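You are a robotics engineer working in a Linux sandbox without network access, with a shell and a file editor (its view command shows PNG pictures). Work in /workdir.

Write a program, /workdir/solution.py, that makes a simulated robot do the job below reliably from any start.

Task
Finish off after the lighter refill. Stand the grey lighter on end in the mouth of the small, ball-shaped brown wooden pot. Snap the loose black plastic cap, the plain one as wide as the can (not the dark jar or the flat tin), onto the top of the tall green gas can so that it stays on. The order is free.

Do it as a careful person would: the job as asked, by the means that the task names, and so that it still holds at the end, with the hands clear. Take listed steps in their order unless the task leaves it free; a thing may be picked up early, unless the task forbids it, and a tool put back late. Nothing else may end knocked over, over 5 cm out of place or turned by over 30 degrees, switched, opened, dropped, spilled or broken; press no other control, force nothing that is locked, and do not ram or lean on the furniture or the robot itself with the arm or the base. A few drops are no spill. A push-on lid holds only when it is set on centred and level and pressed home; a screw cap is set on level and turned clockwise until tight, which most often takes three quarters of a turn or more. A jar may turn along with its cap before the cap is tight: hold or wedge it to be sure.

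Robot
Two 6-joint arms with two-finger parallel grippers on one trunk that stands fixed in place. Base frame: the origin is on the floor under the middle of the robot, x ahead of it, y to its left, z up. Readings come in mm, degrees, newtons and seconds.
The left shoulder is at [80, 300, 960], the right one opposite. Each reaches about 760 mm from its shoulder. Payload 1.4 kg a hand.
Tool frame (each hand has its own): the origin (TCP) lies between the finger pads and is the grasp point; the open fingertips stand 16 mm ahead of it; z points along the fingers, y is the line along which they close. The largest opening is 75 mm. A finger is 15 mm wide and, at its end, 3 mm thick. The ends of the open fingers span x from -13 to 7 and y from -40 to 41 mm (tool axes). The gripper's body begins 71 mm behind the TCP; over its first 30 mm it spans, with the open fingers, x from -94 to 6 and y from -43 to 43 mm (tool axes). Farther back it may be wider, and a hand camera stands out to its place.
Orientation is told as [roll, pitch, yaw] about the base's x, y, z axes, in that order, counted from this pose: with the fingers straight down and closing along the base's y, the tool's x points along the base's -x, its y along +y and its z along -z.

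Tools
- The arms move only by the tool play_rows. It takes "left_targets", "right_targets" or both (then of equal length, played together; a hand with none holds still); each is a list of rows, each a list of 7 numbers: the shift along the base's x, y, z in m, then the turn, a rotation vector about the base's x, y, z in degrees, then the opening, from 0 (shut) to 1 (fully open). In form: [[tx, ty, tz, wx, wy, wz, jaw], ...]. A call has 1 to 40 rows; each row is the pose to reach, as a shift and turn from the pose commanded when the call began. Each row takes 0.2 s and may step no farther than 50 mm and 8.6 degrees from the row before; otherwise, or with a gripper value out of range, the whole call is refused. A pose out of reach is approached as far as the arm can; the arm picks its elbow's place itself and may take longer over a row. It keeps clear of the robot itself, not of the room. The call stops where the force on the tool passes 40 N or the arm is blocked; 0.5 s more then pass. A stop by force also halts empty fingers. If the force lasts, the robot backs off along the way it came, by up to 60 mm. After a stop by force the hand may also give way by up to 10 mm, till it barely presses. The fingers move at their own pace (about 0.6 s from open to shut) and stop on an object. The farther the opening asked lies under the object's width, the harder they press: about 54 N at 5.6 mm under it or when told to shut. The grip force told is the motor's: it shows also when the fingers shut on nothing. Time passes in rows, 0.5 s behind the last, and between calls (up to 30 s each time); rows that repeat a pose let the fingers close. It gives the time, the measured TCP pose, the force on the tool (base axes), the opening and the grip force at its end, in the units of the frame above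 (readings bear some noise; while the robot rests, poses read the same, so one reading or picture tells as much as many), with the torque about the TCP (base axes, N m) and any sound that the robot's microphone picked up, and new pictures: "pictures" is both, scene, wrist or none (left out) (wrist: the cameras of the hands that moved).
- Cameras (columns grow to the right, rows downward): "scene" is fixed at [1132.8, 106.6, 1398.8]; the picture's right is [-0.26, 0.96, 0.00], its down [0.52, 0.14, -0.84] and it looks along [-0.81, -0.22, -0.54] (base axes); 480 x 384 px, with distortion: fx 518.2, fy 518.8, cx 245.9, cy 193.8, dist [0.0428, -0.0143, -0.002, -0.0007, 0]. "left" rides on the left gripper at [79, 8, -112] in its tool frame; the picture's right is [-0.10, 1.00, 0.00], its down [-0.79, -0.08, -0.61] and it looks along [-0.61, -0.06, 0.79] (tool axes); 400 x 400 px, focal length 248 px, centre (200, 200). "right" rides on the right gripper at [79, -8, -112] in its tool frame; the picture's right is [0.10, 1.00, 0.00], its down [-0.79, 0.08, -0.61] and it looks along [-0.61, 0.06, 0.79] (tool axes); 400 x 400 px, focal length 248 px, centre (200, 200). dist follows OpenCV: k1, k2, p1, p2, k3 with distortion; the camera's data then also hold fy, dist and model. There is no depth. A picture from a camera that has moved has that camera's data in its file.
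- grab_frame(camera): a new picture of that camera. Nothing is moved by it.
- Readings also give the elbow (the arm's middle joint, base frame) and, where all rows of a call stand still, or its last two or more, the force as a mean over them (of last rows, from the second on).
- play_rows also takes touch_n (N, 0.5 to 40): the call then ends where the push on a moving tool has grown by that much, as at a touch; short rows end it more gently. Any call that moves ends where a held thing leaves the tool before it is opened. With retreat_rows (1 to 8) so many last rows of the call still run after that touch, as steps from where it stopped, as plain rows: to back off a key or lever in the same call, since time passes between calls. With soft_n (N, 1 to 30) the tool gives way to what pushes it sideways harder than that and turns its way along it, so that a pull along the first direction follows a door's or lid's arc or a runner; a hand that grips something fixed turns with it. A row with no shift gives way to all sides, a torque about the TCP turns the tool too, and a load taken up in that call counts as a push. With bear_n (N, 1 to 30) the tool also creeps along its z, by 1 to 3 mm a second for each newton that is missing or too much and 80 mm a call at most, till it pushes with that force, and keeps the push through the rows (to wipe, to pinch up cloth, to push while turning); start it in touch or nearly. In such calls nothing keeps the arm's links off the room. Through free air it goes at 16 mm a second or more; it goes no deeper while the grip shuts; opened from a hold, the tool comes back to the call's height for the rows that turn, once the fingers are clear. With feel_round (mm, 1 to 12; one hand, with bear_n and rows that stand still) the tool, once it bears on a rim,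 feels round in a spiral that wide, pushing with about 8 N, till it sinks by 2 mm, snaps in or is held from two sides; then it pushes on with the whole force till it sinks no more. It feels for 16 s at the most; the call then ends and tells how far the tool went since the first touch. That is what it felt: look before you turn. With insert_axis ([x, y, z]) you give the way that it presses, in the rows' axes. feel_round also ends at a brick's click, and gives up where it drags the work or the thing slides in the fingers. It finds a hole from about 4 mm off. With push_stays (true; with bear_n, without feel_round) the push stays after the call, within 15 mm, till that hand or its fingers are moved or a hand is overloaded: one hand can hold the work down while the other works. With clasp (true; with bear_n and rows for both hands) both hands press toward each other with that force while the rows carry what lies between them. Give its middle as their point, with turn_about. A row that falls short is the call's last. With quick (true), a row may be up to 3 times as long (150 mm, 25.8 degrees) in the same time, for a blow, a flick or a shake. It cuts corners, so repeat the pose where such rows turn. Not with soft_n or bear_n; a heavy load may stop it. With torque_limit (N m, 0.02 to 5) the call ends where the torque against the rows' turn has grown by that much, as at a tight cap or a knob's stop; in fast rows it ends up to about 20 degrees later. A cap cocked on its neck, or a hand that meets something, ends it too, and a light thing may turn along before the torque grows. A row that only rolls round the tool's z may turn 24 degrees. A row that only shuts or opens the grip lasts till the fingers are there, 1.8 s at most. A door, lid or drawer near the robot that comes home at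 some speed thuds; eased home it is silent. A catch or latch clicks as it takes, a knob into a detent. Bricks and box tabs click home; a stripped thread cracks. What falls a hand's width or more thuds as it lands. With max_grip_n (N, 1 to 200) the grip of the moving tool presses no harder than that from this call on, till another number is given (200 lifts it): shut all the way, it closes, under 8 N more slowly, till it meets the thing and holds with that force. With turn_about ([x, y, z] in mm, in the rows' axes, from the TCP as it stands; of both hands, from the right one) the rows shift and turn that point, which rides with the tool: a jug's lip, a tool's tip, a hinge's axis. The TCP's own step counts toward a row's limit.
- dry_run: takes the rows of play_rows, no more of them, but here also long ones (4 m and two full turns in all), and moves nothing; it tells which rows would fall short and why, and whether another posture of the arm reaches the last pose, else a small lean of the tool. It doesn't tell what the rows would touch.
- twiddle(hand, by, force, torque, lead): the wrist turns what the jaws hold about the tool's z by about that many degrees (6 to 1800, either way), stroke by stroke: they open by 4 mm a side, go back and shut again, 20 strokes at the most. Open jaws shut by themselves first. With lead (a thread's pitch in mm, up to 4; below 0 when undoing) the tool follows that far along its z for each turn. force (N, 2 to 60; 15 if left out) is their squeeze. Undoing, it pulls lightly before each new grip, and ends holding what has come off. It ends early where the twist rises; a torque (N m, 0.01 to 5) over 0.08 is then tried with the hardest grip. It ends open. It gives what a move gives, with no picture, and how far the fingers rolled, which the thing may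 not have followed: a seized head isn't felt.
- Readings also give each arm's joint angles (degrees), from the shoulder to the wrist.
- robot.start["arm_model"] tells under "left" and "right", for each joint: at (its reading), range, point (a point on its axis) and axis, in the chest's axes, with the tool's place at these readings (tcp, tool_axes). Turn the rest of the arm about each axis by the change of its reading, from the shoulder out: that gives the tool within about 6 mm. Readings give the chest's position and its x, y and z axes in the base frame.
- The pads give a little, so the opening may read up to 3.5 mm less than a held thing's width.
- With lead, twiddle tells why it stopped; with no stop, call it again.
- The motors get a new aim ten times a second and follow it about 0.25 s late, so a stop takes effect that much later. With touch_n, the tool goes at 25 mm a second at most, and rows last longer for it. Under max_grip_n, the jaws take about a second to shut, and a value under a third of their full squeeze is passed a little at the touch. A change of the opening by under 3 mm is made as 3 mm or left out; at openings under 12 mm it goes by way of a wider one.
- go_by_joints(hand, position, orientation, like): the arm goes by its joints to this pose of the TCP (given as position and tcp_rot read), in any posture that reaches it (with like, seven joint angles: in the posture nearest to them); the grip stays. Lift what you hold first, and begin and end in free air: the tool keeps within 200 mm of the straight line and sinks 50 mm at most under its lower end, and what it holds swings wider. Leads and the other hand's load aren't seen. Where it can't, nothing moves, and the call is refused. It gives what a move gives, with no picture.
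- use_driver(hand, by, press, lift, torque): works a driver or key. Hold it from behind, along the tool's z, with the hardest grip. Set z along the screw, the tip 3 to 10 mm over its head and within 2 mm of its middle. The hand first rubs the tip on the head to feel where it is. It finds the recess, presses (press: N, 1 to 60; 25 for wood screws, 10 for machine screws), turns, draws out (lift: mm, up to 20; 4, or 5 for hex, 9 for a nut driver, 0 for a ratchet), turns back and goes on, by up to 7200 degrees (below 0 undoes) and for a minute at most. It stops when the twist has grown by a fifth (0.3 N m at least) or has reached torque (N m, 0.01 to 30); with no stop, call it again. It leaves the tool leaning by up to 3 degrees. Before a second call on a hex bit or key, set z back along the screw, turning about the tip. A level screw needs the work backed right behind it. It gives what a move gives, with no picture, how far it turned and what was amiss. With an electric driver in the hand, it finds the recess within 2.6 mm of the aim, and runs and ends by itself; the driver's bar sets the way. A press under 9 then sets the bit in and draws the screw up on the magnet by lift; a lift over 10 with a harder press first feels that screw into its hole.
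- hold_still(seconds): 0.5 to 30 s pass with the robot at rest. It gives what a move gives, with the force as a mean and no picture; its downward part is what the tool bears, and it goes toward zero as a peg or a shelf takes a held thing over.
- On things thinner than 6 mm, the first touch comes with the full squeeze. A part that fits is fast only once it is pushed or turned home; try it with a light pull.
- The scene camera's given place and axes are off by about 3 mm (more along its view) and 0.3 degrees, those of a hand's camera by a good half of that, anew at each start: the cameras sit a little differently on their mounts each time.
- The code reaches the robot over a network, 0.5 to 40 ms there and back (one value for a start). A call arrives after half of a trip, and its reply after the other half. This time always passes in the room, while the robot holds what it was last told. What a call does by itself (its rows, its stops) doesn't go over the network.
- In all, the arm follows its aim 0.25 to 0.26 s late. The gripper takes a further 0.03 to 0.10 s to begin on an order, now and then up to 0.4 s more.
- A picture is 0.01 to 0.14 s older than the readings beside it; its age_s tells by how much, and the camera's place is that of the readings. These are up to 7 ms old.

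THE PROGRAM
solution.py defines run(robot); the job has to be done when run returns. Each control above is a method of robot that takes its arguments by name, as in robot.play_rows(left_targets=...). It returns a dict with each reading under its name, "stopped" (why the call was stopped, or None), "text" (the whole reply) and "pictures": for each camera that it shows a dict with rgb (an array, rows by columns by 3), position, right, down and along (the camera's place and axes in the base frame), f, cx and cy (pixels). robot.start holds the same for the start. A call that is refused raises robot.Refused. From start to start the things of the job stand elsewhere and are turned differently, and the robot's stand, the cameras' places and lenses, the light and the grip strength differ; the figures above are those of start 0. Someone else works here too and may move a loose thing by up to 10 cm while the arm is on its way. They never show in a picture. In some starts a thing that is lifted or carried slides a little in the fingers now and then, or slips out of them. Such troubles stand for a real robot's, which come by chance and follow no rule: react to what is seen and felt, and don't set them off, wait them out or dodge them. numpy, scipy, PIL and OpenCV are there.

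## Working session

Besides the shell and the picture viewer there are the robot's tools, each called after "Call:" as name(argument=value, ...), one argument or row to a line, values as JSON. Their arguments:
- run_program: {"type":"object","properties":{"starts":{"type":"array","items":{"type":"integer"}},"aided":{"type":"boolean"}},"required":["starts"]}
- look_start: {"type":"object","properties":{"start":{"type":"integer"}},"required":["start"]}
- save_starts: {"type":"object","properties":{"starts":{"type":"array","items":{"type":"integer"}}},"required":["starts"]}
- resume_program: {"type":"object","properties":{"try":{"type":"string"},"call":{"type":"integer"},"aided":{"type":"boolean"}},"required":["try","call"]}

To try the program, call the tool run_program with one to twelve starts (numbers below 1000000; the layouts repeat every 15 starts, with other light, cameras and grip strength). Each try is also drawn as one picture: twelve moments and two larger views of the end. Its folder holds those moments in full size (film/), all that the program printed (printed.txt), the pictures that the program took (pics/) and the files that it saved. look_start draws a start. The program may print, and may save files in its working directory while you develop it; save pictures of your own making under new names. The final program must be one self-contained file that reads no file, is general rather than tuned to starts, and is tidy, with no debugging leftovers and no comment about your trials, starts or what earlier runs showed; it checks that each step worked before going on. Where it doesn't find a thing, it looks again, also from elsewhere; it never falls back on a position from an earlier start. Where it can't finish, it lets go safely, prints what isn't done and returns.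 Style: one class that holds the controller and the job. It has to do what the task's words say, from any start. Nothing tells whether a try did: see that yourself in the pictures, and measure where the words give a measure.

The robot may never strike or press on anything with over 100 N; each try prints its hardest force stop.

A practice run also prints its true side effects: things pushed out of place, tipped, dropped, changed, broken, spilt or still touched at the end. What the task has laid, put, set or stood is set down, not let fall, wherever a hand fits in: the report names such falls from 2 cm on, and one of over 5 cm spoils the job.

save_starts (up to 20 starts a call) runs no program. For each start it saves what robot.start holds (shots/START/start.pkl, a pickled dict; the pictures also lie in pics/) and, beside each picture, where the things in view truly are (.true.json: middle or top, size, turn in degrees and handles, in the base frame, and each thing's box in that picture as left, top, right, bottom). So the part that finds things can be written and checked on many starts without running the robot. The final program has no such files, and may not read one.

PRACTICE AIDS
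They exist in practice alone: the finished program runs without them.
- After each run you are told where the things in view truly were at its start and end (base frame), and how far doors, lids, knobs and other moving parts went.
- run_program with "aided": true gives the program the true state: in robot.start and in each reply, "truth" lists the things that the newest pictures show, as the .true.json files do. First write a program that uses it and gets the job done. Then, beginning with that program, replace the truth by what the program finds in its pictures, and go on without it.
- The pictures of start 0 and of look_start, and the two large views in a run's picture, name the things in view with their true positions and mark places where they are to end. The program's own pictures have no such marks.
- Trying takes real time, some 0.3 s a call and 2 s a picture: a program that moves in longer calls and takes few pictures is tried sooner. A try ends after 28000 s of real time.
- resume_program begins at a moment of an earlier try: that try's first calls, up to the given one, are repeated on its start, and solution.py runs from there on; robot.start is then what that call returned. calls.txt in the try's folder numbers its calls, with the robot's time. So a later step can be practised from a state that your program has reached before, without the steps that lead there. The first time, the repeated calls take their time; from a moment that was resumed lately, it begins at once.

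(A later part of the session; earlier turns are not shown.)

```bash
cd /workdir; cat src/3_arm*; cat mk.sh; cat dev/wrap.py
```

```text
# Kinematics

JOINTS = [0, 1, 3, 4, 5, 6]
STIFFNESS = np.array([80.0, 80.0, 80.0, 10.0, 10.0, 10.0])
PLAY = np.array([0.3, 0.75, 0.45, 0.4, 0.3, 0.15])
EASY_RANGE = np.array([[-180, -180, 27, -81, -180, -117], [180, 180, 180, 81, 180, 117]])
CAMERA_RADIUS, REACH = 18, 705
STRIDE = np.array([2.4, 2.6, 3.2, 5.0, 5.0, 6.0])
PAD, LENS, SIGHT = np.array([3.0, 0.0, 12.0]), np.array([79.0, 0.0, -112.0]), np.array([-0.31, 0.0, 0.95])


def other(hand):
    return HANDS[hand == HANDS[0]]


def make_arm(start, hand):
    model, chest = start['arm_model'][hand], np.array(start['chest position'])
    axes, ranges = np.array(model['axis'])[JOINTS], np.array(model['range'])[JOINTS].T
    return SimpleNamespace(
        home=np.array(model['at'])[JOINTS], range=ranges, limits=np.clip(ranges, *EASY_RANGE),
        points=np.array(model['point'])[JOINTS] + chest, axes=axes / np.linalg.norm(axes, axis=1, keepdims=True),
        tool=(Rotation.from_matrix(np.array(model['tool_axes']).T).as_matrix(), np.array(model['tcp']) + chest))


def forward(arm, joints):
    """The tool's pose, its twist for each degree of each joint, and where the joints lie."""
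    pose, points, axes = (np.eye(3), np.zeros(3)), [], []
    for point, axis, swing in zip(arm.points, arm.axes, turn(arm.axes * (joints - arm.home)[:, None])):
        points.append(pose[0] @ point + pose[1])
        axes.append(pose[0] @ axis)
        pose = compose(pose, (swing, point - swing @ point))
    pose = compose(pose, arm.tool)
    return pose, np.c_[axes, np.radians(np.cross(axes, pose[1] - np.array(points)))].T, points


def inverse(arm, pose, joints, margin=1.5, mm_per_degree=3.0):
    """The joint angles nearest the given ones for a pose, and by how much they miss it."""
    scale = np.repeat([mm_per_degree, 1.0], 3)
    for _ in range(40):
        reached, jacobian, _ = forward(arm, joints)
        miss, jacobian = twist_between(reached, pose) * scale, jacobian * scale[:, None]
        step = np.linalg.solve(jacobian.T @ jacobian + 0.02 * np.eye(6), jacobian.T @ miss)
        moved = np.clip(joints + step / max(1, abs(step).max() / 20), arm.limits[0] + margin, arm.limits[1] - margin)
        if abs(moved - joints).max() < 0.003:
            break
        joints = moved
    return joints, np.linalg.norm(miss)


def hand_balls(hand, opening):
    """Balls (x, y, z, radius) in the tool frame that cover the fingers, the gripper, the wrist and the camera."""
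    w, lens = opening / 2, 7.5 if hand == 'left' else -7.5
    chains = [[(-44, 0, -110, 36), (-44, 0, -230, 38)], [(6, 0, -110, 12), (79, lens, -112, 12), (79, lens, -112, CAMERA_RADIUS)]]
    for side in (-1, 1):
        chains += [np.array(chain) * [1, side, 1, 1] for chain in (
            [(5, w + 1, 15, 1.5), (-3, w + 1, 15, 1.5), (-42, w + 4, -27, 4), (-88, w + 8, -50, 7), (-88, 37, -76, 6),
             (-88, 37, -95, 6), (0, 37, -95, 6)],
            [(5, w + 1, 15, 1.5), (1, w + 6, -30, 6), (2, w + 11, -64, 11), (-88, w + 8, -58, 9)])]
    return np.concatenate([np.linspace(a, b, 7) for chain in chains for a, b in zip(chain, chain[1:])])


def clearance(balls, middle, radius, top):
    """The least distance from the balls to an upright cylinder."""
    side, above = np.hypot(*(balls[:, :2] - middle[:2]).T) - radius, balls[:, 2] - top
    distance = np.hypot(np.maximum(side, 0), np.maximum(above, 0)) + np.minimum(np.maximum(side, above), 0)
    return (distance - balls[:, 3]).min()


def between(start, end, mm, degrees):
    """Poses along the straight way from one pose to another, no farther apart than given."""
    twist = twist_between(start, end)
    count = int(max(np.linalg.norm(twist[:3]) / degrees, np.linalg.norm(twist[3:]) / mm)) + 1
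    return [nudge(start, twist * (i + 1) / count) for i in range(count)]


def sweep(stops):
    """Joint angles in small strides from the first stop through the others."""
    return [joints for start, end in zip(stops, stops[1:])
            for joints in np.linspace(start, end, int(abs((end - start) / STRIDE).max()) + 2)[1:]]


def shifted(pose, back=0.0, up=0.0):
    """A tool pose drawn back against its heading and raised."""
    return pose[0], pose[1] - back * along(heading(pose[0][:, 1]) - 90) + up * UP


def pinch(point, yaw, pitch, lean=0.0):
    """The tool pose with the pads over the point and the lowest corner of the fingertips at its height."""
    axes = attitude(yaw, pitch, lean)
    offset = axes @ PAD
    offset[2] = min((axes @ corner)[2] for corner in ((6, 0, 16), (-4, 0, 16)))
    return axes, point - offset


def standing(point, height=0.0):
    return np.eye(3), np.array([point[0], point[1], TABLE + 0.4 + height])


def lying(point, yaw, radius):
    return turn([0, 0, yaw]) @ turn([0, 90, 0]), np.array([point[0], point[1], TABLE + 0.4 + radius])


def on_axis(pose, distance):
    return pose[1] + distance * pose[0][:, 2]

#!/bin/sh
cd /workdir
if [ "$1" = final ]; then cat src/*.py > solution.py; else cat src/*.py dev/wrap.py > solution.py; fi
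python3 -m py_compile solution.py && (python3 -m pyflakes solution.py 2>/dev/null | grep -v redefinition; true)


# ---- dev wrapper
import pickle as _pk, time as _time, traceback as _tb
_NAMES = {'can': 'butane can', 'cap': 'can cap', 'pot': 'small wooden pot', 'lighter': 'pocket lighter', 'torch': 'pocket torch'}
_LOG = []
def _log(*a):
    _LOG.append(' '.join(str(x) for x in a))
def _r(v, n=1):
    return np.round(np.array(v, float), n).tolist()


class _Rob:
    def __init__(s, robot):
        s.r, s.start, s.Refused, s.calls, s.truth, s.t = robot, robot.start, robot.Refused, [], {}, 0
        s.note(robot.start)
    def note(s, o):
        for t in o.get('truth') or []:
            s.truth[t['name']] = t
        s.t = o.get('t', s.t)
    def __getattr__(s, name):
        def call(**k):
            o = getattr(s.r, name)(**k)
            s.calls.append((name, k, o)); s.note(o)
            if name != 'grab_frame':
                h = 'left' if 'left_targets' in k else 'right'
                rows = k.get(h + '_targets') or []
                _log(f'#{len(s.calls)} t={s.t} {name} {h} n={len(rows)}', {a: b for a, b in k.items() if 'targets' not in a} or '', o[h + '_position'], o[h + '_tcp_rot'], 'w', o[h + '_grip_width'], 'F', o[h + '_force'], o['stopped'] or '', o.get('heard') or '')
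            return o
        return call


class Dev(Job):
    def __init__(s, robot):
        s.shots = []; s.moves = []
        super().__init__(robot)
    def look(s, camera):
        s._ov = []
        s.shots.append([len(s.robot.calls) + 1, camera, None, s._ov])
        v = super().look(camera)
        s.shots[-1][2] = v.rgb
        return v
    def draw(s, view, name, fit, ok):
        if hasattr(fit, 'pose'):
            s._ov.append((name, ok, fit.merit, [project(view, p)[0] for _, p, _ in outline(view, view.shapes[name], fit.pose)]))
    def tr(s, name):
        t = s.robot.truth.get(_NAMES[name])
        return t
    def say(s, how, view, name, ok):
        fit = _LAST[0]
        msg = f'   [{len(s.robot.calls)} {view.hand or "scene"}] {how} {name} {"ok" if ok else "NO"} merit {fit.merit:.2f}'
        if hasattr(fit, 'pose'):
            msg += f' m {fit.match:.2f} sh {fit.shown:.2f} sur {fit.surprise:.1f} tw {_r(fit.twist[3:])}'
        if name in s.places:
            p = s.places[name]
            c = on_axis(p, BULK[name][1] / 2)
            msg += f' at {_r(c)}'
            if name == 'lighter': msg += f' hd {heading(p[0][:, 2]):.1f}'
            t = s.tr(name)
            if t and 'centre' in t:
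                msg += f' err {_r((c - t["centre"])[:2])} true {t["centre"]} tilt {t.get("tilt")}'
                if name == 'lighter': msg += f' {t["yaw"] + 90}'
        if how == 'search' or name == s.focus or s.focus is None and (ok or fit.shown > 0.15) and name != "torch": _log(msg)
    def track(s, view, name):
        ok = super().track(view, name); s.say('track', view, name, ok); s._ov.append((name, ok) + _LAST[1]); return ok
    def search(s, view, name, *a, **k):
        ok = super().search(view, name, *a, **k); s.say('search', view, name, ok); s._ov.append((name, ok) + _LAST[1]); return ok
    def drive(s, hand, path, **k):
        j0 = s.joints(hand)
        try:
            return super().drive(hand, path, **k)
        finally:
            arm = s.arms[hand]
            _LOG[-1] += f' | miss {_r(twist_between(forward(arm, path[-1])[0], forward(arm, s.joints(hand))[0])[3:])}'
            s.moves.append((hand, j0, path[-1], s.joints(hand), len(path), k))
    focus = None
    def watch(s, hand, name, *a, **k):
        s.focus = name
        try:
            return super().watch(hand, name, *a, **k)
        finally:
            s.focus = None
    def check_grip(s, view):
        arm = s.arms[view.hand]; name = arm.load; seat = arm.seat
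        try:
            return super().check_grip(view)
        finally:
            fit = _LAST[0]; s._ov.append((name, fit.merit > .45) + _LAST[1])
            _log(f'   [{len(s.robot.calls)}] grip {name} merit {fit.merit:.2f}', f'steady {_PREV[0].merit:.2f}', f'tw {_r(fit.twist)}' if hasattr(fit, 'pose') else '', 'SLID' if arm.seat is not seat else '', 'foot', _r(arm.grip[1]), 'pitch', _r(np.degrees(np.arctan2(-arm.grip[0][0, 2], -arm.grip[0][2, 2]))), s.trs(name, compose(s.tool(view.hand), arm.grip)))
    def trs(s, name, p):
        t = s.tr(name)
        return f'err {_r(on_axis(p, BULK[name][1] / 2) - t["centre"])} true {t["centre"]} tilt {t["tilt"]}' if t else ''


def _trace(name):
    def f(s, *a, **k):
        _log('==', name, [x for x in a if isinstance(x, str)])
        return getattr(Job, name)(s, *a, **k)
    setattr(Dev, name, f)
for _n in 'find take release fetch_cap seat_cap press_cap fetch_lighter seek_spots set_down let_go check_lighter check_cap lay_lighter stand_lighter settle overlook recover review'.split():
    if hasattr(Job, _n): _trace(_n)

_LAST = [None, None]; _PREV = [None]
_locate = locate
def locate(view, name, *a, **k):
    _PREV[0] = _LAST[0]
    fit = _LAST[0] = _locate(view, name, *a, **k)
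    _LAST[1] = (fit.merit, [project(view, p)[0] for _, p, _ in outline(view, view.shapes[name], fit.pose)] if hasattr(fit, 'pose') else [])
    return fit

_print = print
def print(*a):
    _log('!!', *a); _print(*a)


def run(robot):
    rob = _Rob(robot); job = Dev(rob); t0 = _time.process_time()
    try:
        job.run()
    except Exception:
        print(_tb.format_exc())
    finally:
        _print('t', rob.t, 'calls', len(rob.calls), 'pics', len(job.shots), 'cpu', round(_time.process_time() - t0))
        open('log.txt', 'w').write('\n'.join(_LOG) + '\n')
        _pk.dump(dict(start=robot.start, calls=rob.calls, moves=job.moves), open('calls.pkl', 'wb'))
        _pk.dump(job.shots, open('shots.pkl', 'wb'))
```

```bash
cd /workdir; cat src/4_job*
```

```text
THINGS = ('can', 'cap', 'pot', 'lighter', 'torch')
SLOTS = {'left': slice(0, 12), 'right': slice(12, 24), 'scene': slice(24, 30),
         **{name: slice(30 + 3 * i, 33 + 3 * i) for i, name in enumerate(THINGS)}}
JOINT_ERROR, TCP_ERROR = spread(1.5, 4.5, 5.5, 5.5, 3.0, 2.5), 9.0
LOCAL_ERROR = spread(0.7, 0.7, 0.7, 3.0, 3.0, 3.0)
UNKNOWN_PLACE = spread(15.0, 60.0, 60.0)
TRACK_MERIT = {'can': 0.45, 'cap': 0.55, 'pot': 0.5, 'lighter': 0.5, 'torch': 0.55}
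SEARCH_MERIT = {'can': 0.55, 'cap': 0.8, 'pot': 0.62, 'lighter': 0.55, 'torch': 0.65}
JUDGES = {'lighter': lighter_likeness, 'pot': pot_likeness, 'cap': cap_likeness}
BULK = {'can': (27, CAP_SEAT + CAP_HEIGHT), 'cap': (27, CAP_HEIGHT), 'pot': (28, POT_HEIGHT), 'lighter': (13, LIGHTER_LENGTH),
        'torch': (12, 116)}
GRIP_FORCE = {'cap': 8, 'lighter': 20}
GRIP_WIDTH = {'cap': (38, 58), 'lighter': (18, 28)}
OPENING = {'cap': 75, 'lighter': 38}
STANDING_WAYS = [(51.5, 0, pitch, lean) for lean in (0, 5, -5) for pitch in (-22, -24, -20)]
CARRYING_WAYS = list(itertools.product([41], (0, 180), (52, 48, 42, 30, 15, 0), (0, 5, -5, 9, -9)))
PRESSES = [(15, 1), (17, 1), (19, 2), (21, 2), (23, 3)]  # newtons, and rows for which they last
SURVEY = [np.array([x, y, TABLE]) for x in (520.0, 660.0) for y in (-300.0, -110.0, 80.0)]


class Job:
    """The controller and the job. A RuntimeError means that a step has to be tried again."""

    def __init__(self, robot):
        self.robot, self.reading = robot, robot.start
        self.arms = {hand: make_arm(robot.start, hand) for hand in HANDS}
        self.state = np.zeros(30 + 3 * len(THINGS))
        self.covariance = np.eye(len(self.state))
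        self.covariance[SLOTS['scene'], SLOTS['scene']] = spread(0.25, 0.25, 0.25, 3.5, 3.5, 3.5)
        for hand, arm in self.arms.items():
            levers = forward(arm, arm.home)[1][3:] / TCP_ERROR
            joint_error = np.linalg.inv(np.linalg.inv(JOINT_ERROR) + levers.T @ levers)
            self.covariance[SLOTS[hand], SLOTS[hand]] = block_diag(joint_error, LOCAL_ERROR)
            arm.lag, arm.jaw, arm.sighted = np.zeros(6), 1.0, False
            arm.load = arm.grip = arm.seat = arm.origin = None
            arm.mount, arm.mount_match = (np.eye(3), np.zeros(3)), 0.5
        self.places, self.hints, self.view = {}, {}, None
        self.random = np.random.default_rng(0)
        self.potted = self.capped = self.snapped = False  # the first two only until a look shows otherwise
        self.spots = []
        self.presses = 0

    # Where the hands are

    def joints(self, hand):
        return np.array(self.reading[hand + '_joint angles'])[JOINTS]

    def opening(self, hand):
        return self.reading[hand + '_grip_width']

    def read_pose(self, hand):
        axes = Rotation.from_euler('xyz', self.reading[hand + '_tcp_rot'], degrees=True).as_matrix() @ DOWNWARD
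        return axes, np.array(self.reading[hand + '_position'], float)

    def error_map(self, hand, joints):
        """From a hand's slot of the state (joint offsets, then a local rest) to its twist off the readings."""
        return np.c_[forward(self.arms[hand], joints)[1], np.eye(6)]

    def tool(self, hand):
        """The best estimate of the true tool pose."""
        return nudge(self.read_pose(hand), self.error_map(hand, self.joints(hand)) @ self.state[SLOTS[hand]])

    def fade(self, hand, kept):
        """Keep only a share of what is known about that part of a hand's error which changes with posture."""
        local = slice(SLOTS[hand].start + 6, SLOTS[hand].stop)
        self.state[local] *= kept
        self.covariance[local] *= kept
        self.covariance[:, local] *= kept
        self.covariance[local, local] += (1.02 - kept ** 2) * LOCAL_ERROR

    def offset(self, hand, joints):
        """The twist from the arm model's tool pose at some joint readings to the true one."""
        misfit = twist_between(forward(self.arms[hand], self.joints(hand))[0], self.read_pose(hand))
        return misfit + self.error_map(hand, joints) @ self.state[SLOTS[hand]]

    def solve(self, hand, pose, joints=None, margin=1.5):
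        """The joint readings that give a true tool pose, or None if it is out of reach."""
        arm = self.arms[hand]
        if joints is None:
            joints = inverse(arm, pose, np.r_[self.bearing(hand, pose[1]), arm.home[1:]])[0]
        joints, miss = inverse(arm, nudge(pose, -self.offset(hand, joints)), joints, margin)
        return joints if miss < 1.5 else None

    def bearing(self, hand, point):
        return heading(point - self.arms[hand].points[0])

    def in_reach(self, point):
        return any(np.hypot(*(point[:2] - arm.points[0][:2])) < REACH for arm in self.arms.values())

    # Moving

    def drive(self, hand, path, **options):
        """Play a path of joint angles, each led by the play that friction takes up."""
        arm, start = self.arms[hand], self.joints(hand)
        origin, lag, before = forward(arm, start + arm.lag)[0], arm.lag, start
        poses, pace = [origin], 3 if options.get('quick') else 1
        for joints in path:
            lag, before = np.clip(lag + 12 * (joints - before), -PLAY, PLAY), joints
            poses += between(poses[-1], forward(arm, joints + lag)[0], 48 * pace, 8.4 * pace)
        twists = np.array([twist_between(origin, pose) for pose in poses[1:] + poses[-1:]])
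        rows = np.c_[twists[:, 3:] / 1000, twists[:, :3], np.full(len(twists), arm.jaw)]
        self.reading = self.robot.play_rows(**{hand + '_targets': rows.tolist()}, **options)
        self.snapped |= 'snap' in str(self.reading.get('heard'))
        short = before + lag - self.joints(hand)
        arm.lag = short if abs(short).max() > 3 else np.clip(short, -PLAY, PLAY)
        self.fade(hand, np.exp(-np.linalg.norm(self.joints(hand) - start) / 60))
        stopped = self.reading['stopped']
        if stopped:
            arm.lag = np.zeros(6)
            self.reading = self.robot.hold_still(seconds=1.5)
        if arm.load and self.opening(hand) < GRIP_WIDTH[arm.load][0] - 6:
            raise RuntimeError(f'the {self.unload(hand)} slipped out of the fingers')
        if stopped:
            raise RuntimeError(f'the {hand} arm was stopped: {stopped}')

    def follow(self, hand, path):
        for first in range(0, len(path), 30):
            self.drive(hand, path[first:first + 30])

    def move(self, hand, goal, mm=22):
        """Go straight to a pose, or as nearly straight as the arm can."""
        path = [self.joints(hand)]
        for pose in between(self.tool(hand), goal, mm, 5):
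            joints = self.solve(hand, pose, path[-1])
            path += [] if joints is None else [joints]
        if joints is None:
            raise RuntimeError(f'the {hand} arm cannot reach')
        self.follow(hand, sweep(path))

    def aside(self, hand, joints, shift):
        """Joint readings for the tool shifted from where these have it; it may tilt to get there."""
        arm = self.arms[hand]
        return inverse(arm, nudge(forward(arm, joints)[0], np.r_[0, 0, 0, shift]), joints, 1.5, 0.7)[0]

    def withdraw(self, hand, back, up):
        here = self.tool(hand)
        shifts = np.linspace(0, shifted(here, back, up)[1] - here[1], int(np.hypot(back, up) / 11) + 2)[1:]
        self.follow(hand, [self.aside(hand, self.joints(hand), shift) for shift in shifts])

    def set_jaw(self, hand, width, force=200):
        if self.arms[hand].jaw != width / 75:
            self.arms[hand].jaw = width / 75
            self.drive(hand, [self.joints(hand)] * 2, max_grip_n=force)

    def room(self, hand, joints, opening, ignore=()):
        """The least clearance of the arm and its load from the table, the lamp, the other hand and the things."""
        arm, balls = self.arms[hand], hand_balls(hand, opening)
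        if arm.load:
            radius, length = BULK[arm.load]
            balls = np.r_[balls, [(*on_axis(arm.grip, z), radius) for z in np.linspace(radius, length - radius, 5)]]
        pose, _, points = forward(arm, joints)
        pose = nudge(pose, self.offset(hand, joints))
        balls[:, :3] = balls[:, :3] @ pose[0].T + pose[1]
        heights = balls[:, 2] - balls[:, 3] - TABLE
        least = heights[balls[:, 3] == CAMERA_RADIUS].min() + 4 if 'table' in ignore else heights.min() + 4
        balls = np.r_[balls, np.c_[np.linspace(*points[2:4], 8), np.full(8, 42)]]
        least = min(least, (np.hypot(*np.maximum(LAMP - balls[:, :2], 0).T) - balls[:, 3]).min())
        if 'other hand' not in ignore:
            least = min(least, clearance(balls, on_axis(self.read_pose(other(hand)), -90), 95, 2000))
        for name, place in self.places.items():
            if name not in ignore:
                radius, length = BULK[name]
                upright = abs(place[0][2, 2]) > 0.7
                for z in (length / 2,) if upright else np.linspace(10, length - 10, 3):
                    middle = on_axis(place, z)
                    top = middle[2] + (length / 2 if upright else min(radius, place[1][2] - TABLE))
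                    least = min(least, clearance(balls, middle, radius, top))
        return least

    def feasible(self, hand, poses, opening, ignore=(), margin=4):
        """The least clearance over some poses, or minus infinity if one is out of easy reach."""
        least = np.inf
        for pose in poses:
            joints = self.solve(hand, pose, margin=margin)
            if joints is None:
                return -np.inf
            least = min(least, self.room(hand, joints, opening, (*ignore, 'table', 'other hand')))
        return least

    def travel(self, hand, goal, height=TABLE + 120):
        """Rise to a height or as much above it as the known things need, swing across and come down at a pose."""
        ends, opening = [self.joints(hand), self.solve(hand, goal)], self.opening(hand)
        if ends[1] is None:
            raise RuntimeError(f'the {hand} arm cannot reach')
        enough = min(25, *(self.room(hand, joints, opening) - 2 for joints in ends))
        points, best = (self.tool(hand)[1], goal[1]), (-np.inf, None)
        for inward, level in itertools.product((0, 70, 140), np.arange(height, max(TABLE + 320, height + 1), 45)):
            vias = [self.aside(hand, joints, max(level - point[2], 0) * UP - inward * along(self.bearing(hand, point)))
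                    for joints, point in zip(ends, points)]
            path = sweep([ends[0], *vias, ends[1]])
            best = max(best, (min(self.room(hand, joints, opening) for joints in path), path), key=lambda way: way[0])
            if best[0] >= enough:
                break
        if best[0] < min(enough, 5):
            raise RuntimeError(f'the {hand} arm finds no free way')
        self.follow(hand, best[1])

    def settle(self, hand, aim, check, point, tolerances):
        """Bring a point of the tool to where aim() has it, within tolerances ahead, sideways and in height.

        The big joints stick and slip by a millimetre or two, so the wrist alone makes the last steps.
        """
        for attempt in range(9):
            check()
            goal, here = aim(), self.tool(hand)
            scale = turn([0, 0, 90 - heading(goal[0][:, 1])]) / np.array(tolerances)[:, None]
            miss = scale @ (goal[0] @ point + goal[1] - here[0] @ point - here[1])
            askew = np.linalg.norm(turn_between(here[0], goal[0])) > 4
            if np.linalg.norm(miss) < 1 + 0.13 * attempt and not askew:
                return
            wrist = forward(self.arms[hand], self.joints(hand))[1][:, 3:5]
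            effect = scale @ (wrist[3:] + np.radians(np.cross(wrist[:3].T, here[0] @ point)).T)
            step = np.linalg.lstsq(effect, miss, rcond=None)[0]
            if askew or abs(step).max() > 2 or np.linalg.norm(miss - effect @ step) > 0.8 + 0.13 * attempt:
                self.move(hand, goal, mm=8)
            else:
                step = np.sign(step) * np.maximum(abs(step) - 0.1, 0)
                self.drive(hand, [self.joints(hand) + np.r_[0, 0, 0, step, 0]])
        raise RuntimeError(f'the {hand} hand does not settle')

    # Looking

    def look(self, camera):
        picture = self.robot.grab_frame(camera=camera)['pictures'][camera]
        if camera == 'scene':
            view = make_view(picture)
            view.told = view.camera
            return view
        arm, view = self.arms[camera], make_view(picture, camera, self.opening(camera))
        told = compose(invert(self.read_pose(camera)), view.camera)
        if self.opening(camera) > 73 and arm.mount_match < 0.9:
            fit = measure_mount(picture, told, self.opening(camera))
            if fit.match > arm.mount_match:
                arm.mount, arm.mount_match = invert(fit.pose), fit.match
        view.in_tool = compose(arm.mount, told)
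        if arm.load:
            self.check_grip(view)
        return view

    def check_grip(self, view):
        """Measure how the load sits in the fingers, then keep it out of the search for other things."""
        arm = self.arms[view.hand]
        view.camera = view.in_tool
        if arm.load == 'cap':
            squeeze = min((self.opening(view.hand) + 1.5) / 54, 1)
            oval = rings(*CAP_PROFILE) * [1.4 - 0.4 * squeeze, squeeze, 1]
            view.shapes['cap'] = [contour(oval, 'dark inside', bleed=0.45)]
        axes, foot = compose(self.tool(view.hand), arm.grip)
        if arm.load == 'cap' or axes[2, 2] < 0.7 or foot[2] > TABLE + POT_HEIGHT:
            steady = SimpleNamespace(pose=arm.seat, covariance=spread(0.3, 0.3, 0.3, 0.4, 0.4, 0.4))
            loose = SimpleNamespace(pose=arm.seat, covariance=spread(2, 5, 2, 5, 1, 5))
            fit = locate(view, arm.load, [arm.seat], 4, lambda pose: steady)
            slid = locate(view, arm.load, self.scatter(loose, 8, 2), 12, lambda pose: loose)
            end_on = arm.load == 'lighter' and arm.grip[0][2, 2] > 0
            if slid.merit > max(0.5, fit.merit + (0.4 if end_on else 0.15)):
                fit, arm.seat = slid, slid.pose
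            if fit.merit > 0.45:
                arm.grip = fit.pose
        blank_out(view, arm.load, arm.grip)

    def scatter(self, prior, count, scale=1):
        draws = self.random.multivariate_normal(np.zeros(6), prior.covariance, count)
        return [prior.pose] + [nudge(prior.pose, scale * twist) for twist in draws]

    def aim_camera(self, view):
        if view.hand:
            view.camera = compose(self.tool(view.hand), view.in_tool)
        else:
            view.camera = nudge(view.told, self.state[SLOTS['scene']])

    def expectation(self, view, name, pose, anew=False):
        """How far off a thing at the pose may appear, given all that is uncertain about it and the camera."""
        link, covariance = np.zeros((6, len(self.state))), self.covariance.copy()
        link[2:5, SLOTS[name]] = np.eye(3)
        if anew:
            covariance[SLOTS[name]] = covariance[:, SLOTS[name]] = 0
            covariance[SLOTS[name], SLOTS[name]] = UNKNOWN_PLACE
< truncated lines 279-430 >
...ng(grasp()[0][:, 1]) - 90]) if name == 'cap' else axes
        self.set_jaw(hand, 0, GRIP_FORCE[name])
        grip = compose(invert(self.tool(hand)), (axes, foot))
        if not GRIP_WIDTH[name][0] < self.opening(hand) < GRIP_WIDTH[name][1]:
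            self.forget(name)
            self.set_jaw(hand, OPENING[name])
            self.withdraw(hand, 0, 50)
            raise RuntimeError(f'the fingers missed the {name}')
        arm.load, arm.origin = name, (axes, foot)
        arm.grip = arm.seat = grip[0], grip[1] - [0, on_axis(grip, BULK[name][1] / 2)[1], 0]
        self.forget(name)
        self.withdraw(hand, 0, 30)
        self.look(hand)

    def unload(self, hand):
        name, self.arms[hand].load = self.arms[hand].load, None
        self.hints[name] = self.tool(hand)[1]
        return name

    def release(self, hand, width, back=0.0, up=50.0):
        """Open the fingers and take them away. What they held is taken to stay where it is."""
        self.unload(hand)
        self.set_jaw(hand, width)
        self.withdraw(hand, back, up)

    def set_down(self, hand, spot):
        arm, name = self.arms[hand], self.arms[hand].load

        def over(height):
            return shifted(compose(spot, invert(arm.grip)), up=height)

        self.travel(hand, over(35), TABLE + 70)
        self.observe(hand)
        self.move(hand, over(-2.5), mm=6)
        self.release(hand, min(OPENING[name] + 6, 75), 15, 55)

    def assume(self, name, pose, doubt):
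        self.places[name] = pose
        self.covariance[SLOTS[name]] = self.covariance[:, SLOTS[name]] = 0
        self.covariance[SLOTS[name], SLOTS[name]] = spread(doubt, doubt, doubt)

    def holder(self, name):
        return next((hand for hand in HANDS if self.arms[hand].load == name), None)

    def holding_at(self, hand, point, yaw):
        """The tool pose at the given heading that has its load upright with its foot at the point."""
        axes, foot = self.arms[hand].grip
        axis = axes[:, 2]
        pitch = np.degrees(np.arctan2(-axis[0], -axis[2]))
        lean = np.degrees(np.arcsin(axis[1]))
        tool = attitude(yaw, pitch, lean)
        return tool, point - tool @ foot

    # The cap

    def cap_grasp(self, yaw, pitch):
        return pinch(self.places['cap'][1] + 12 * UP, yaw, pitch)

    def fetch_cap(self):
        self.find('can')
        self.find('cap')
        can, cap, plans = self.places['can'][1], self.places['cap'][1], []
        for hand in HANDS:
            reaches = [pitch for pitch in range(32, 56, 4) if self.feasible(hand, [pinch(
                can + (CAP_SEAT + z) * UP, self.bearing(hand, can), pitch) for z in (12, 45)], 75, ('can', 'cap'), 3) > 0]
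            for pitch in (40, 44, 48, 52):
                if pitch in reaches:
                    for swing in (0, -15, 15, -30, 30):
                        yaw = self.bearing(hand, cap) + swing
                        grasp = self.cap_grasp(yaw, pitch)
                        room = self.feasible(hand, [grasp, shifted(grasp, 25, 60)], 75, ('cap',), 3)
                        spare = min(pitch - reaches[0], 8) + 3 * (hand == 'left')
                        plans.append((min(room, 15) + spare - 0.05 * (abs(swing) + pitch), hand, yaw, pitch))
        merit, hand, yaw, pitch = max(plans, default=(-np.inf,) * 4)
        if merit < 0:
            raise RuntimeError('the cap is out of reach')
        self.prepare(hand, (can + cap) / 2)
        self.take(hand, 'cap', lambda: self.cap_grasp(yaw, pitch), [(35, 75), (10, 40), (0, 0)], (3, 3, 3))

    def prepare(self, hand, point):
        """Get the other arm out of the way, and have this one's error measured before it comes near a point."""
        self.park(other(hand))
        if not self.arms[hand].sighted:
            self.overlook(hand, point)

    def seat_cap(self, hand):
        self.find('can')

        def over(height):
            can = self.places['can'][1]
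            return self.holding_at(hand, can + height * UP, self.bearing(hand, can))

        def check():
            self.watch(hand, 'can')

        goal, self.capped = over(CAN_TOP + 22), True
        self.travel(hand, goal, goal[1][2])
        check()
        self.move(hand, over(CAN_TOP + 6), mm=10)
        check()
        for height, tolerances in ((CAP_SEAT + 16, (2.5, 2, 4)), (CAP_SEAT + 7, (1.5, 1.2, 3))):
            self.move(hand, over(height), mm=6)
            self.settle(hand, lambda: over(height), check, self.arms[hand].grip[1], tolerances)
        self.move(hand, over(CAP_SEAT - 1), mm=4)
        self.look(hand)
        self.release(hand, 75, 55, 25)
        self.check_cap(hand)

    def check_cap(self, camera):
        """See that the cap sits on the can, level and centred."""
        self.watch(camera, 'can')
        self.assume('cap', standing(self.places['can'][1], CAP_SEAT), 1.0)
        self.capped = self.track(self.view, 'cap')
        del self.places['cap']
        if not self.capped:
            self.snapped = False
            raise RuntimeError('the cap is not on the can')

    def press_cap(self):
        """One short push with the shut fingertips; the joints are bent for it just as the force will bend them back."""
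        self.find('can')
        can, plans = self.places['can'][1], []
        top = CAP_SEAT + CAP_HEIGHT + 1
        for hand in HANDS:
            yaw = self.bearing(hand, can)
            plans += [(pitch, hand, yaw) for pitch in range(16, 62, 3) if self.feasible(
                hand, [pinch(can + (top + z) * UP, yaw, pitch) for z in (0, 25)], 0, ('can', 'cap'), 3) > 0][:1]
        if not plans:
            raise RuntimeError('the can is out of reach')
        pitch, hand, yaw = min(plans)
        axes, tip = attitude(yaw, pitch), np.array([5.0, 0.0, 16.0])

        def over(height):
            return axes, self.places['can'][1] + (CAP_SEAT + CAP_HEIGHT + height) * UP - axes @ tip

        def check():
            self.watch(hand, 'can')

        self.prepare(hand, can)
        self.travel(hand, shifted(over(25), 30), TABLE + 240)
        self.set_jaw(hand, 75)
        self.check_cap(hand)
        self.set_jaw(hand, 0)
        self.move(hand, over(18), mm=12)
        while not self.snapped and self.presses < len(PRESSES):
            check()
            self.move(hand, over(5), mm=6)
            self.settle(hand, lambda: over(5), check, tip, (2.5, 2, 2.5))
            joints, here = self.joints(hand), self.tool(hand)
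            jacobian = forward(self.arms[hand], joints)[1]
            sink = np.degrees(jacobian[5] + np.radians(np.cross(jacobian[:3].T, here[0] @ tip))[:, 2]) / 1000
            force, rows = PRESSES[self.presses]
            self.presses += 1
            bent = joints - np.degrees(sink * force / STIFFNESS)
            touch = joints + 0.4 * (bent - joints)
            self.drive(hand, [touch] + [bent] * rows + [joints, self.aside(hand, joints, 12 * UP)], quick=True)
        self.move(hand, shifted(over(25), 30))
        self.set_jaw(hand, 75)
        self.check_cap(hand)
        self.park(hand)
        if not self.snapped:
            raise RuntimeError('the cap does not snap')

    def advance_cap(self):
        if self.holder('cap'):
            self.seat_cap(self.holder('cap'))
        elif self.capped:
            self.press_cap()
        else:
            self.fetch_cap()
        return self.snapped

    # The lighter

    def lighter_grasp(self, pose, distance, flip, pitch, lean):
        return pinch(on_axis(pose, distance) - (4.3 - 0.27 * abs(lean)) * UP, heading(pose[0][:, 2]) + flip, pitch, lean)

    def lighter_ways(self, hand, place, ways, margin=2.5):
        """Those ways to take the lighter that are free and in reach, the best first."""
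        rated = []
        for way in ways:
            grasp = self.lighter_grasp(place, *way)
            room = self.feasible(hand, [grasp, shifted(grasp, up=50)], OPENING['lighter'], ('lighter',), margin)
            if room > 3:
                rated.append((min(room, 11) - 0.7 * abs(way[3]) + 0.02 * abs(way[2]), way))
        return [way for _, way in sorted(rated, reverse=True)]

    def plan_lighter(self):
        """A hand and a way to take the lighter for standing it up, or else for laying it down better."""
        for way in self.lighter_ways('right', self.places['lighter'], STANDING_WAYS):
            return 'right', way
        self.seek_spots()
        place = self.places['lighter']
        for hand in HANDS[::-1]:
            for way in self.lighter_ways(hand, place, CARRYING_WAYS):
                if self.choose_spot(hand, compose(invert(self.lighter_grasp(place, *way)), place), 4):
                    return hand, way
        raise RuntimeError('the lighter is out of reach')

    def fetch_lighter(self):
        self.find('lighter')
        hand, way = self.plan_lighter()
        self.prepare(hand, self.places['lighter'][1])
        self.take(hand, 'lighter', lambda: self.lighter_grasp(self.places['lighter'], *way),
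                  [(25 * (way[2] > 20), 65), (0, 25), (0, 4)], (4, 2, 1))

    def seek_spots(self):
        """Find bare places where the lighter can lie across the right arm's reach and be taken for standing it up."""
        self.overlook('right', np.array([520.0, -270.0, TABLE]), ['pot'])
        self.aim_camera(self.view)
        xs, ys = np.arange(400.0, 620, 2), np.arange(-480.0, -40, 2)
        bare, options = bare_table(self.view, xs, ys), []
        for i, j, swing in itertools.product(range(10, 80, 5), range(20, len(ys) - 20, 10), (86, 93, 79, -86, -93)):
            middle = np.array([xs[i], ys[j], TABLE])
            yaw = self.bearing('right', middle) + swing
            ends = np.round([i, j] + np.outer([-17, 0, 17], along(yaw)[:2])).astype(int)
            border = bare[tuple(ends.T)].min()
            if border > 20:
                cost = 0.4 * xs[i] + 0.03 * abs(ys[j] + 260) - min(border, 42) + 0.5 * abs(abs(swing) - 86) + 5 * (swing < 0)
                options.append((cost, lying(middle - 40 * along(yaw), yaw, LIGHTER_HALF)))
        options.sort(key=lambda option: option[0])
        good = (spot for _, spot in options if self.feasible('right', [
            shifted(self.lighter_grasp(spot, *STANDING_WAYS[0]), up=up) for up in (0, 50)], 45, ('lighter',), 3) > 15)
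        self.spots = list(itertools.islice(good, 40))

    def choose_spot(self, hand, grip, margin, tilt=0):
        """The best bare place at which this grip can lay the lighter down, one end first by tilt, or None."""
        for axes, foot in self.spots:
            spot = axes @ turn([0, tilt, 0]), foot + max(LIGHTER_BODY * np.sin(np.radians(tilt)), 0) * UP
            poses = [shifted(compose(spot, invert(grip)), up=up) for up in (0, 35)]
            if self.feasible(hand, poses, 45, ('lighter',), margin) > 8:
                return spot
        return None

    def lay_lighter(self, hand):
        for margin, tilt in ((4, 0), (2, 0), (2, 4), (2, -4), (2, 8), (2, -8), (2, 13), (2, -13)):
            spot = self.choose_spot(hand, self.arms[hand].grip, margin, tilt)
            if spot:
                self.set_down(hand, spot)
                self.assume('lighter', lying(spot[1], heading(spot[0][:, 2]), LIGHTER_HALF), 5)
                return self.watch(hand, 'lighter')
        raise RuntimeError('there is no room to turn the lighter')

    def stand_lighter(self, hand):
        self.find('pot')
        arm, pot = self.arms[hand], self.places['pot'][1]
        plans = []
        for swing in (0, 15, -15, 30, -30, 45, -45):
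            yaw = self.bearing(hand, pot) + swing
            poses = [shifted(self.holding_at(hand, pot + z * UP, yaw), back) for z, back in ((POT_FLOOR + 2, 0), (65, 0), (65, 50))]
            plans.append((min(self.feasible(hand, poses, 40, ('pot',), 3), 18) - 0.05 * abs(swing), yaw))
        room, yaw = max(plans)
        if room < 0:
            raise RuntimeError('the pot is out of reach')

        def over(height, back=0.0):
            return shifted(self.holding_at(hand, self.places['pot'][1] + height * UP, yaw), back)

        goal, self.potted = over(POT_HEIGHT + 12, 55), True
        self.travel(hand, goal, goal[1][2] - 40)
        self.watch(hand, 'pot')
        for height in (POT_HEIGHT + 9, POT_FLOOR + 17):
            self.move(hand, over(height), mm=10)
            self.settle(hand, lambda: over(height), lambda: self.watch(hand, 'pot'), arm.grip[1], (2, 1.5, 5))
        self.move(hand, over(POT_FLOOR + 1), mm=5)
        self.release(hand, 55, 65, 20)

    def check_lighter(self):
        """See from above that the lighter fills the pot's dark mouth."""
        self.find('pot')
        self.overlook('right', self.places['pot'][1])
        self.potted = mouth_light(self.view, self.places['pot']) > 0.65
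        if not self.potted:
            raise RuntimeError('the lighter is not in the pot')

    def advance_lighter(self):
        hand = self.holder('lighter')
        if hand and self.arms[hand].grip[0][2, 2] < -0.2:
            self.stand_lighter(hand)
        elif hand:
            self.lay_lighter(hand)
        elif self.potted:
            self.check_lighter()
            return True
        else:
            self.fetch_lighter()
        return False

    # The whole job

    def let_go(self, hand):
        """Put the load back where it was taken from, or else straight down."""
        arm = self.arms[hand]
        with contextlib.suppress(RuntimeError, self.robot.Refused):
            if arm.load:
                self.set_down(hand, arm.origin)
        with contextlib.suppress(RuntimeError, self.robot.Refused):
            if arm.load:
                axes, foot = compose(self.tool(hand), arm.grip)
                self.withdraw(hand, 0, TABLE - (SHAPES[arm.load][0].points @ axes.T + foot)[:, 2].min())
        with contextlib.suppress(RuntimeError, self.robot.Refused):
            if arm.load:
                self.release(hand, 75)

    def persist(self, advance):
        """Advance a part of the job step by step until it is done or has met too many setbacks."""
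        setbacks = 0
        for _ in range(30):
            try:
                if advance():
                    return True
            except (RuntimeError, self.robot.Refused) as trouble:
                print(f'Setback: {trouble}.')
                setbacks += 1
                if setbacks > 6:
                    break
        for hand in HANDS:
            self.let_go(hand)
        return False

    def run(self):
        self.observe('scene', ['can', 'pot', 'cap', 'torch'])
        if not self.persist(self.advance_lighter):
            print('Not done: the lighter does not stand in the pot.')
        if not self.persist(self.advance_cap):
            print('Not done: the cap is not snapped onto the can.')
        for hand in HANDS:
            with contextlib.suppress(RuntimeError, self.robot.Refused):
                self.park(hand)
        self.observe('scene')


def run(robot):
    Job(robot).run()
```

```bash
cd /workdir; sed -n 275,435p src/4_job*
```

```text
        link[2:5, SLOTS[name]] = np.eye(3)
        if anew:
            covariance[SLOTS[name]] = covariance[:, SLOTS[name]] = 0
            covariance[SLOTS[name], SLOTS[name]] = UNKNOWN_PLACE
        pivot = self.tool(view.hand)[1] if view.hand else view.camera[1]
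        lever = -np.eye(6)
        lever[3:, :3] = np.radians(np.cross(pose[1] - pivot, np.eye(3))).T
        own = self.error_map(view.hand, self.joints(view.hand)) if view.hand else np.eye(6)
        link[:, SLOTS[view.hand or 'scene']] = lever @ own
        tilt = 1.2 if name == 'lighter' or pose[1][2] > TABLE + 100 else 0.4
        noise = spread(tilt, tilt, 1, 0.5, 0.5, 0.5)
        sight = pose[1] - view.camera[1]
        noise[3:, 3:] += np.outer(sight, sight) * (3e-5 * np.linalg.norm(sight) + 0.003) ** 2
        return SimpleNamespace(pose=pose, link=link, state=covariance, covariance=link @ covariance @ link.T + noise)

    def learn(self, name, fit):
        """Condition the hands' errors and the things' places on a fit."""
        prior = fit.prior
        gain = prior.state @ prior.link.T @ np.linalg.inv(prior.covariance)
        self.covariance = prior.state - gain @ (prior.covariance - fit.covariance) @ gain.T
        self.covariance = (self.covariance + self.covariance.T) / 2
        change = gain @ fit.twist
        self.state[:30] += change[:30]
        for hand, arm in self.arms.items():
            arm.limits = np.clip(arm.range, *(EASY_RANGE - self.state[SLOTS[hand]][:6]))
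        self.places[name] = prior.pose
        for thing, pose in self.places.items():
            self.places[thing] = nudge(pose, np.r_[0, 0, change[SLOTS[thing]], 0])

    def match(self, view, name):
        """The best fit of a thing around its known place."""
        self.aim_camera(view)
        prior = self.expectation(view, name, self.places[name])
        doubt = np.sqrt(prior.covariance.diagonal()[3:].max())
        return locate(view, name, self.scatter(prior, 24 if doubt > 8 else 3), 2.5 * doubt + 4, lambda pose: prior)

    def track(self, view, name):
        """Confirm a thing at its known place."""
        fit = self.match(view, name)
        if fit.merit > TRACK_MERIT[name] and fit.surprise < 5:
            self.learn(name, fit)
            return True
        return False

    def search(self, view, name, near=None, reach=130):
        """Look for a thing all over the table, or within reach of a point."""
        self.aim_camera(view)
        spots = np.stack(np.meshgrid(*(np.arange(low + 20, high, 45) for low, high in TABLE_AREA.T)), 2).reshape(-1, 2)
        spots = spots[[name == 'torch' or self.in_reach(spot) for spot in spots]]
        if near is not None:
            spots = spots[np.hypot(*(spots - near[:2]).T) < reach + 30]
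        if name == 'lighter':
            spots = spots[np.linalg.norm(np.c_[spots, np.full(len(spots), TABLE)] - view.camera[1], axis=1) < 500]
            guesses = [lying(spot, yaw, LIGHTER_HALF) for spot in spots for yaw in range(0, 360, 10)]
        else:
            guesses = [standing(spot) for spot in spots]
        if view.hand and name != 'lighter':
            guesses = [pose for guess in guesses for pose in self.scatter(SimpleNamespace(
                pose=guess, covariance=self.expectation(view, name, guess).covariance * np.outer(*[[1, 1, 0, 0, 0, 1]] * 2)), 4)]

        def expect(pose):
            rest = lying(pose[1], heading(pose[0][:, 2]), LIGHTER_HALF) if name == 'lighter' else standing(pose[1])
            return self.expectation(view, name, rest, anew=True)

        fit = locate(view, name, guesses, 28, expect, JUDGES.get(name))
        if fit.merit < SEARCH_MERIT[name] or name != 'torch' and not self.in_reach(fit.pose[1]):
            return False
        if any(np.hypot(*(fit.pose[1] - pose[1])[:2]) < 30 for thing, pose in self.places.items() if thing != name):
            return False
        self.learn(name, fit)
        if name == 'torch':  # a plain rod's outline can slip along itself
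            self.assume(name, self.places[name], 18)
        return True

    def observe(self, camera, wanted=()):
        """Take a picture, confirm the known things in it and seek the wanted ones. Returns those seen."""
        view = self.view = self.look(camera)
        if self.capped and not self.holder('cap'):
            bare = self.match(view, 'can').merit if 'can' in self.places else 0
            view.shapes['can'] = CAPPED_CAN
            if bare and bare > self.match(view, 'can').merit + 0.1:
                view.shapes['can'] = SHAPES['can']
        known = [name for name in THINGS if name in self.places]
        if view.hand and not self.arms[camera].sighted:
            known.sort(key=lambda name: -self.match(view, name).merit)
        seen = [name for name in known if self.track(view, name)]
        for name in THINGS:
            near = self.places[name][1] if name in self.places else None
            missed = name == 'can' and name in known and name not in seen and self.match(view, name).shown > 0.4
            if (missed or name in wanted and name not in seen) and self.search(view, name, near):
                seen.append(name)
        if view.hand and seen:
            self.arms[camera].sighted = True
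        return seen

    def watch(self, hand, name):
        """Look at a thing that the hand is about to work on; it has to be where it was."""
        before = self.places[name][1]
        if name not in self.observe(hand):
            self.reading = self.robot.hold_still(seconds=0.5)
            self.fade(hand, 0.5)
            if name not in self.observe(hand, [name]):
                self.forget(name)
                raise RuntimeError(f'the {name} is not where it was')
        if np.linalg.norm(self.places[name][1] - before) > 20:
            raise RuntimeError(f'the {name} has moved')

    def forget(self, name):
        self.hints[name] = self.places.pop(name)[1]

    def overlook(self, hand, point, wanted=()):
        """Look down on a point of the table from high up, as steeply as the arm can. Returns what is seen."""
        for pitch in range(6, 52, 3):
            axes = attitude(self.bearing(hand, point), pitch)
            lens, sight = axes @ LENS, axes @ SIGHT
            pose = axes, np.r_[point[:2], TABLE] + sight * (235 + lens[2]) / sight[2] - lens
            if self.feasible(hand, [pose], 75) > 40:
                self.park(other(hand))
                self.travel(hand, pose, TABLE + 170)
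                self.set_jaw(hand, 75)
                return self.observe(hand, wanted)
        return []

    def find(self, name):
        """Make sure that a thing's place is known, looking from one place after another."""
        if name in self.places or name != 'lighter' and name in self.observe('scene', [name]):
            return
        hint = self.hints.get(name, self.places['can'][1] - [0, 50, 0] if 'can' in self.places else SURVEY[1])
        hand = 'left' if self.arms['right'].load else 'right'
        for point in [hint] + sorted(SURVEY, key=lambda point: np.linalg.norm((point - hint)[:2])):
            if name in self.overlook(hand, point, {name, 'can', 'torch'} - set(self.places)):
                return
        raise RuntimeError(f'the {name} is not to be seen')

    def park(self, hand):
        point, side = self.tool(hand)[1], 1 if hand == 'left' else -1
        if point[0] > 420 or point[1] * side < 230 or point[2] < TABLE + 100:
            self.travel(hand, (attitude(0, 8), np.array([340.0, 260 * side, TABLE + 200])), TABLE + 170)

    # Grasping

    def take(self, hand, name, grasp, standoffs, tolerances, beneath=()):
        """Come at a thing by steps, correcting by sight, then grip it and lift it a little."""
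        arm = self.arms[hand]
        self.travel(hand, shifted(grasp(), *standoffs[0]))
        self.set_jaw(hand, OPENING[name])
        self.watch(hand, name)
        for standoff in standoffs[1:]:
            if self.feasible(hand, [grasp()], OPENING[name], (name, *beneath), 1.5) < 0:
                raise RuntimeError(f'the way to the {name} is blocked')
            self.move(hand, shifted(grasp(), *standoff), mm=15)
            if any(standoff):
                self.watch(hand, name)
        self.settle(hand, grasp, lambda: self.watch(hand, name), PAD, tolerances)
        axes, foot = self.places[name]
        axes = turn([0, 0, heading(grasp()[0][:, 1]) - 90]) if name == 'cap' else axes
        self.set_jaw(hand, 0, GRIP_FORCE[name])
        grip = compose(invert(self.tool(hand)), (axes, foot))
        if not GRIP_WIDTH[name][0] < self.opening(hand) < GRIP_WIDTH[name][1]:
            self.forget(name)
            self.set_jaw(hand, OPENING[name])
```

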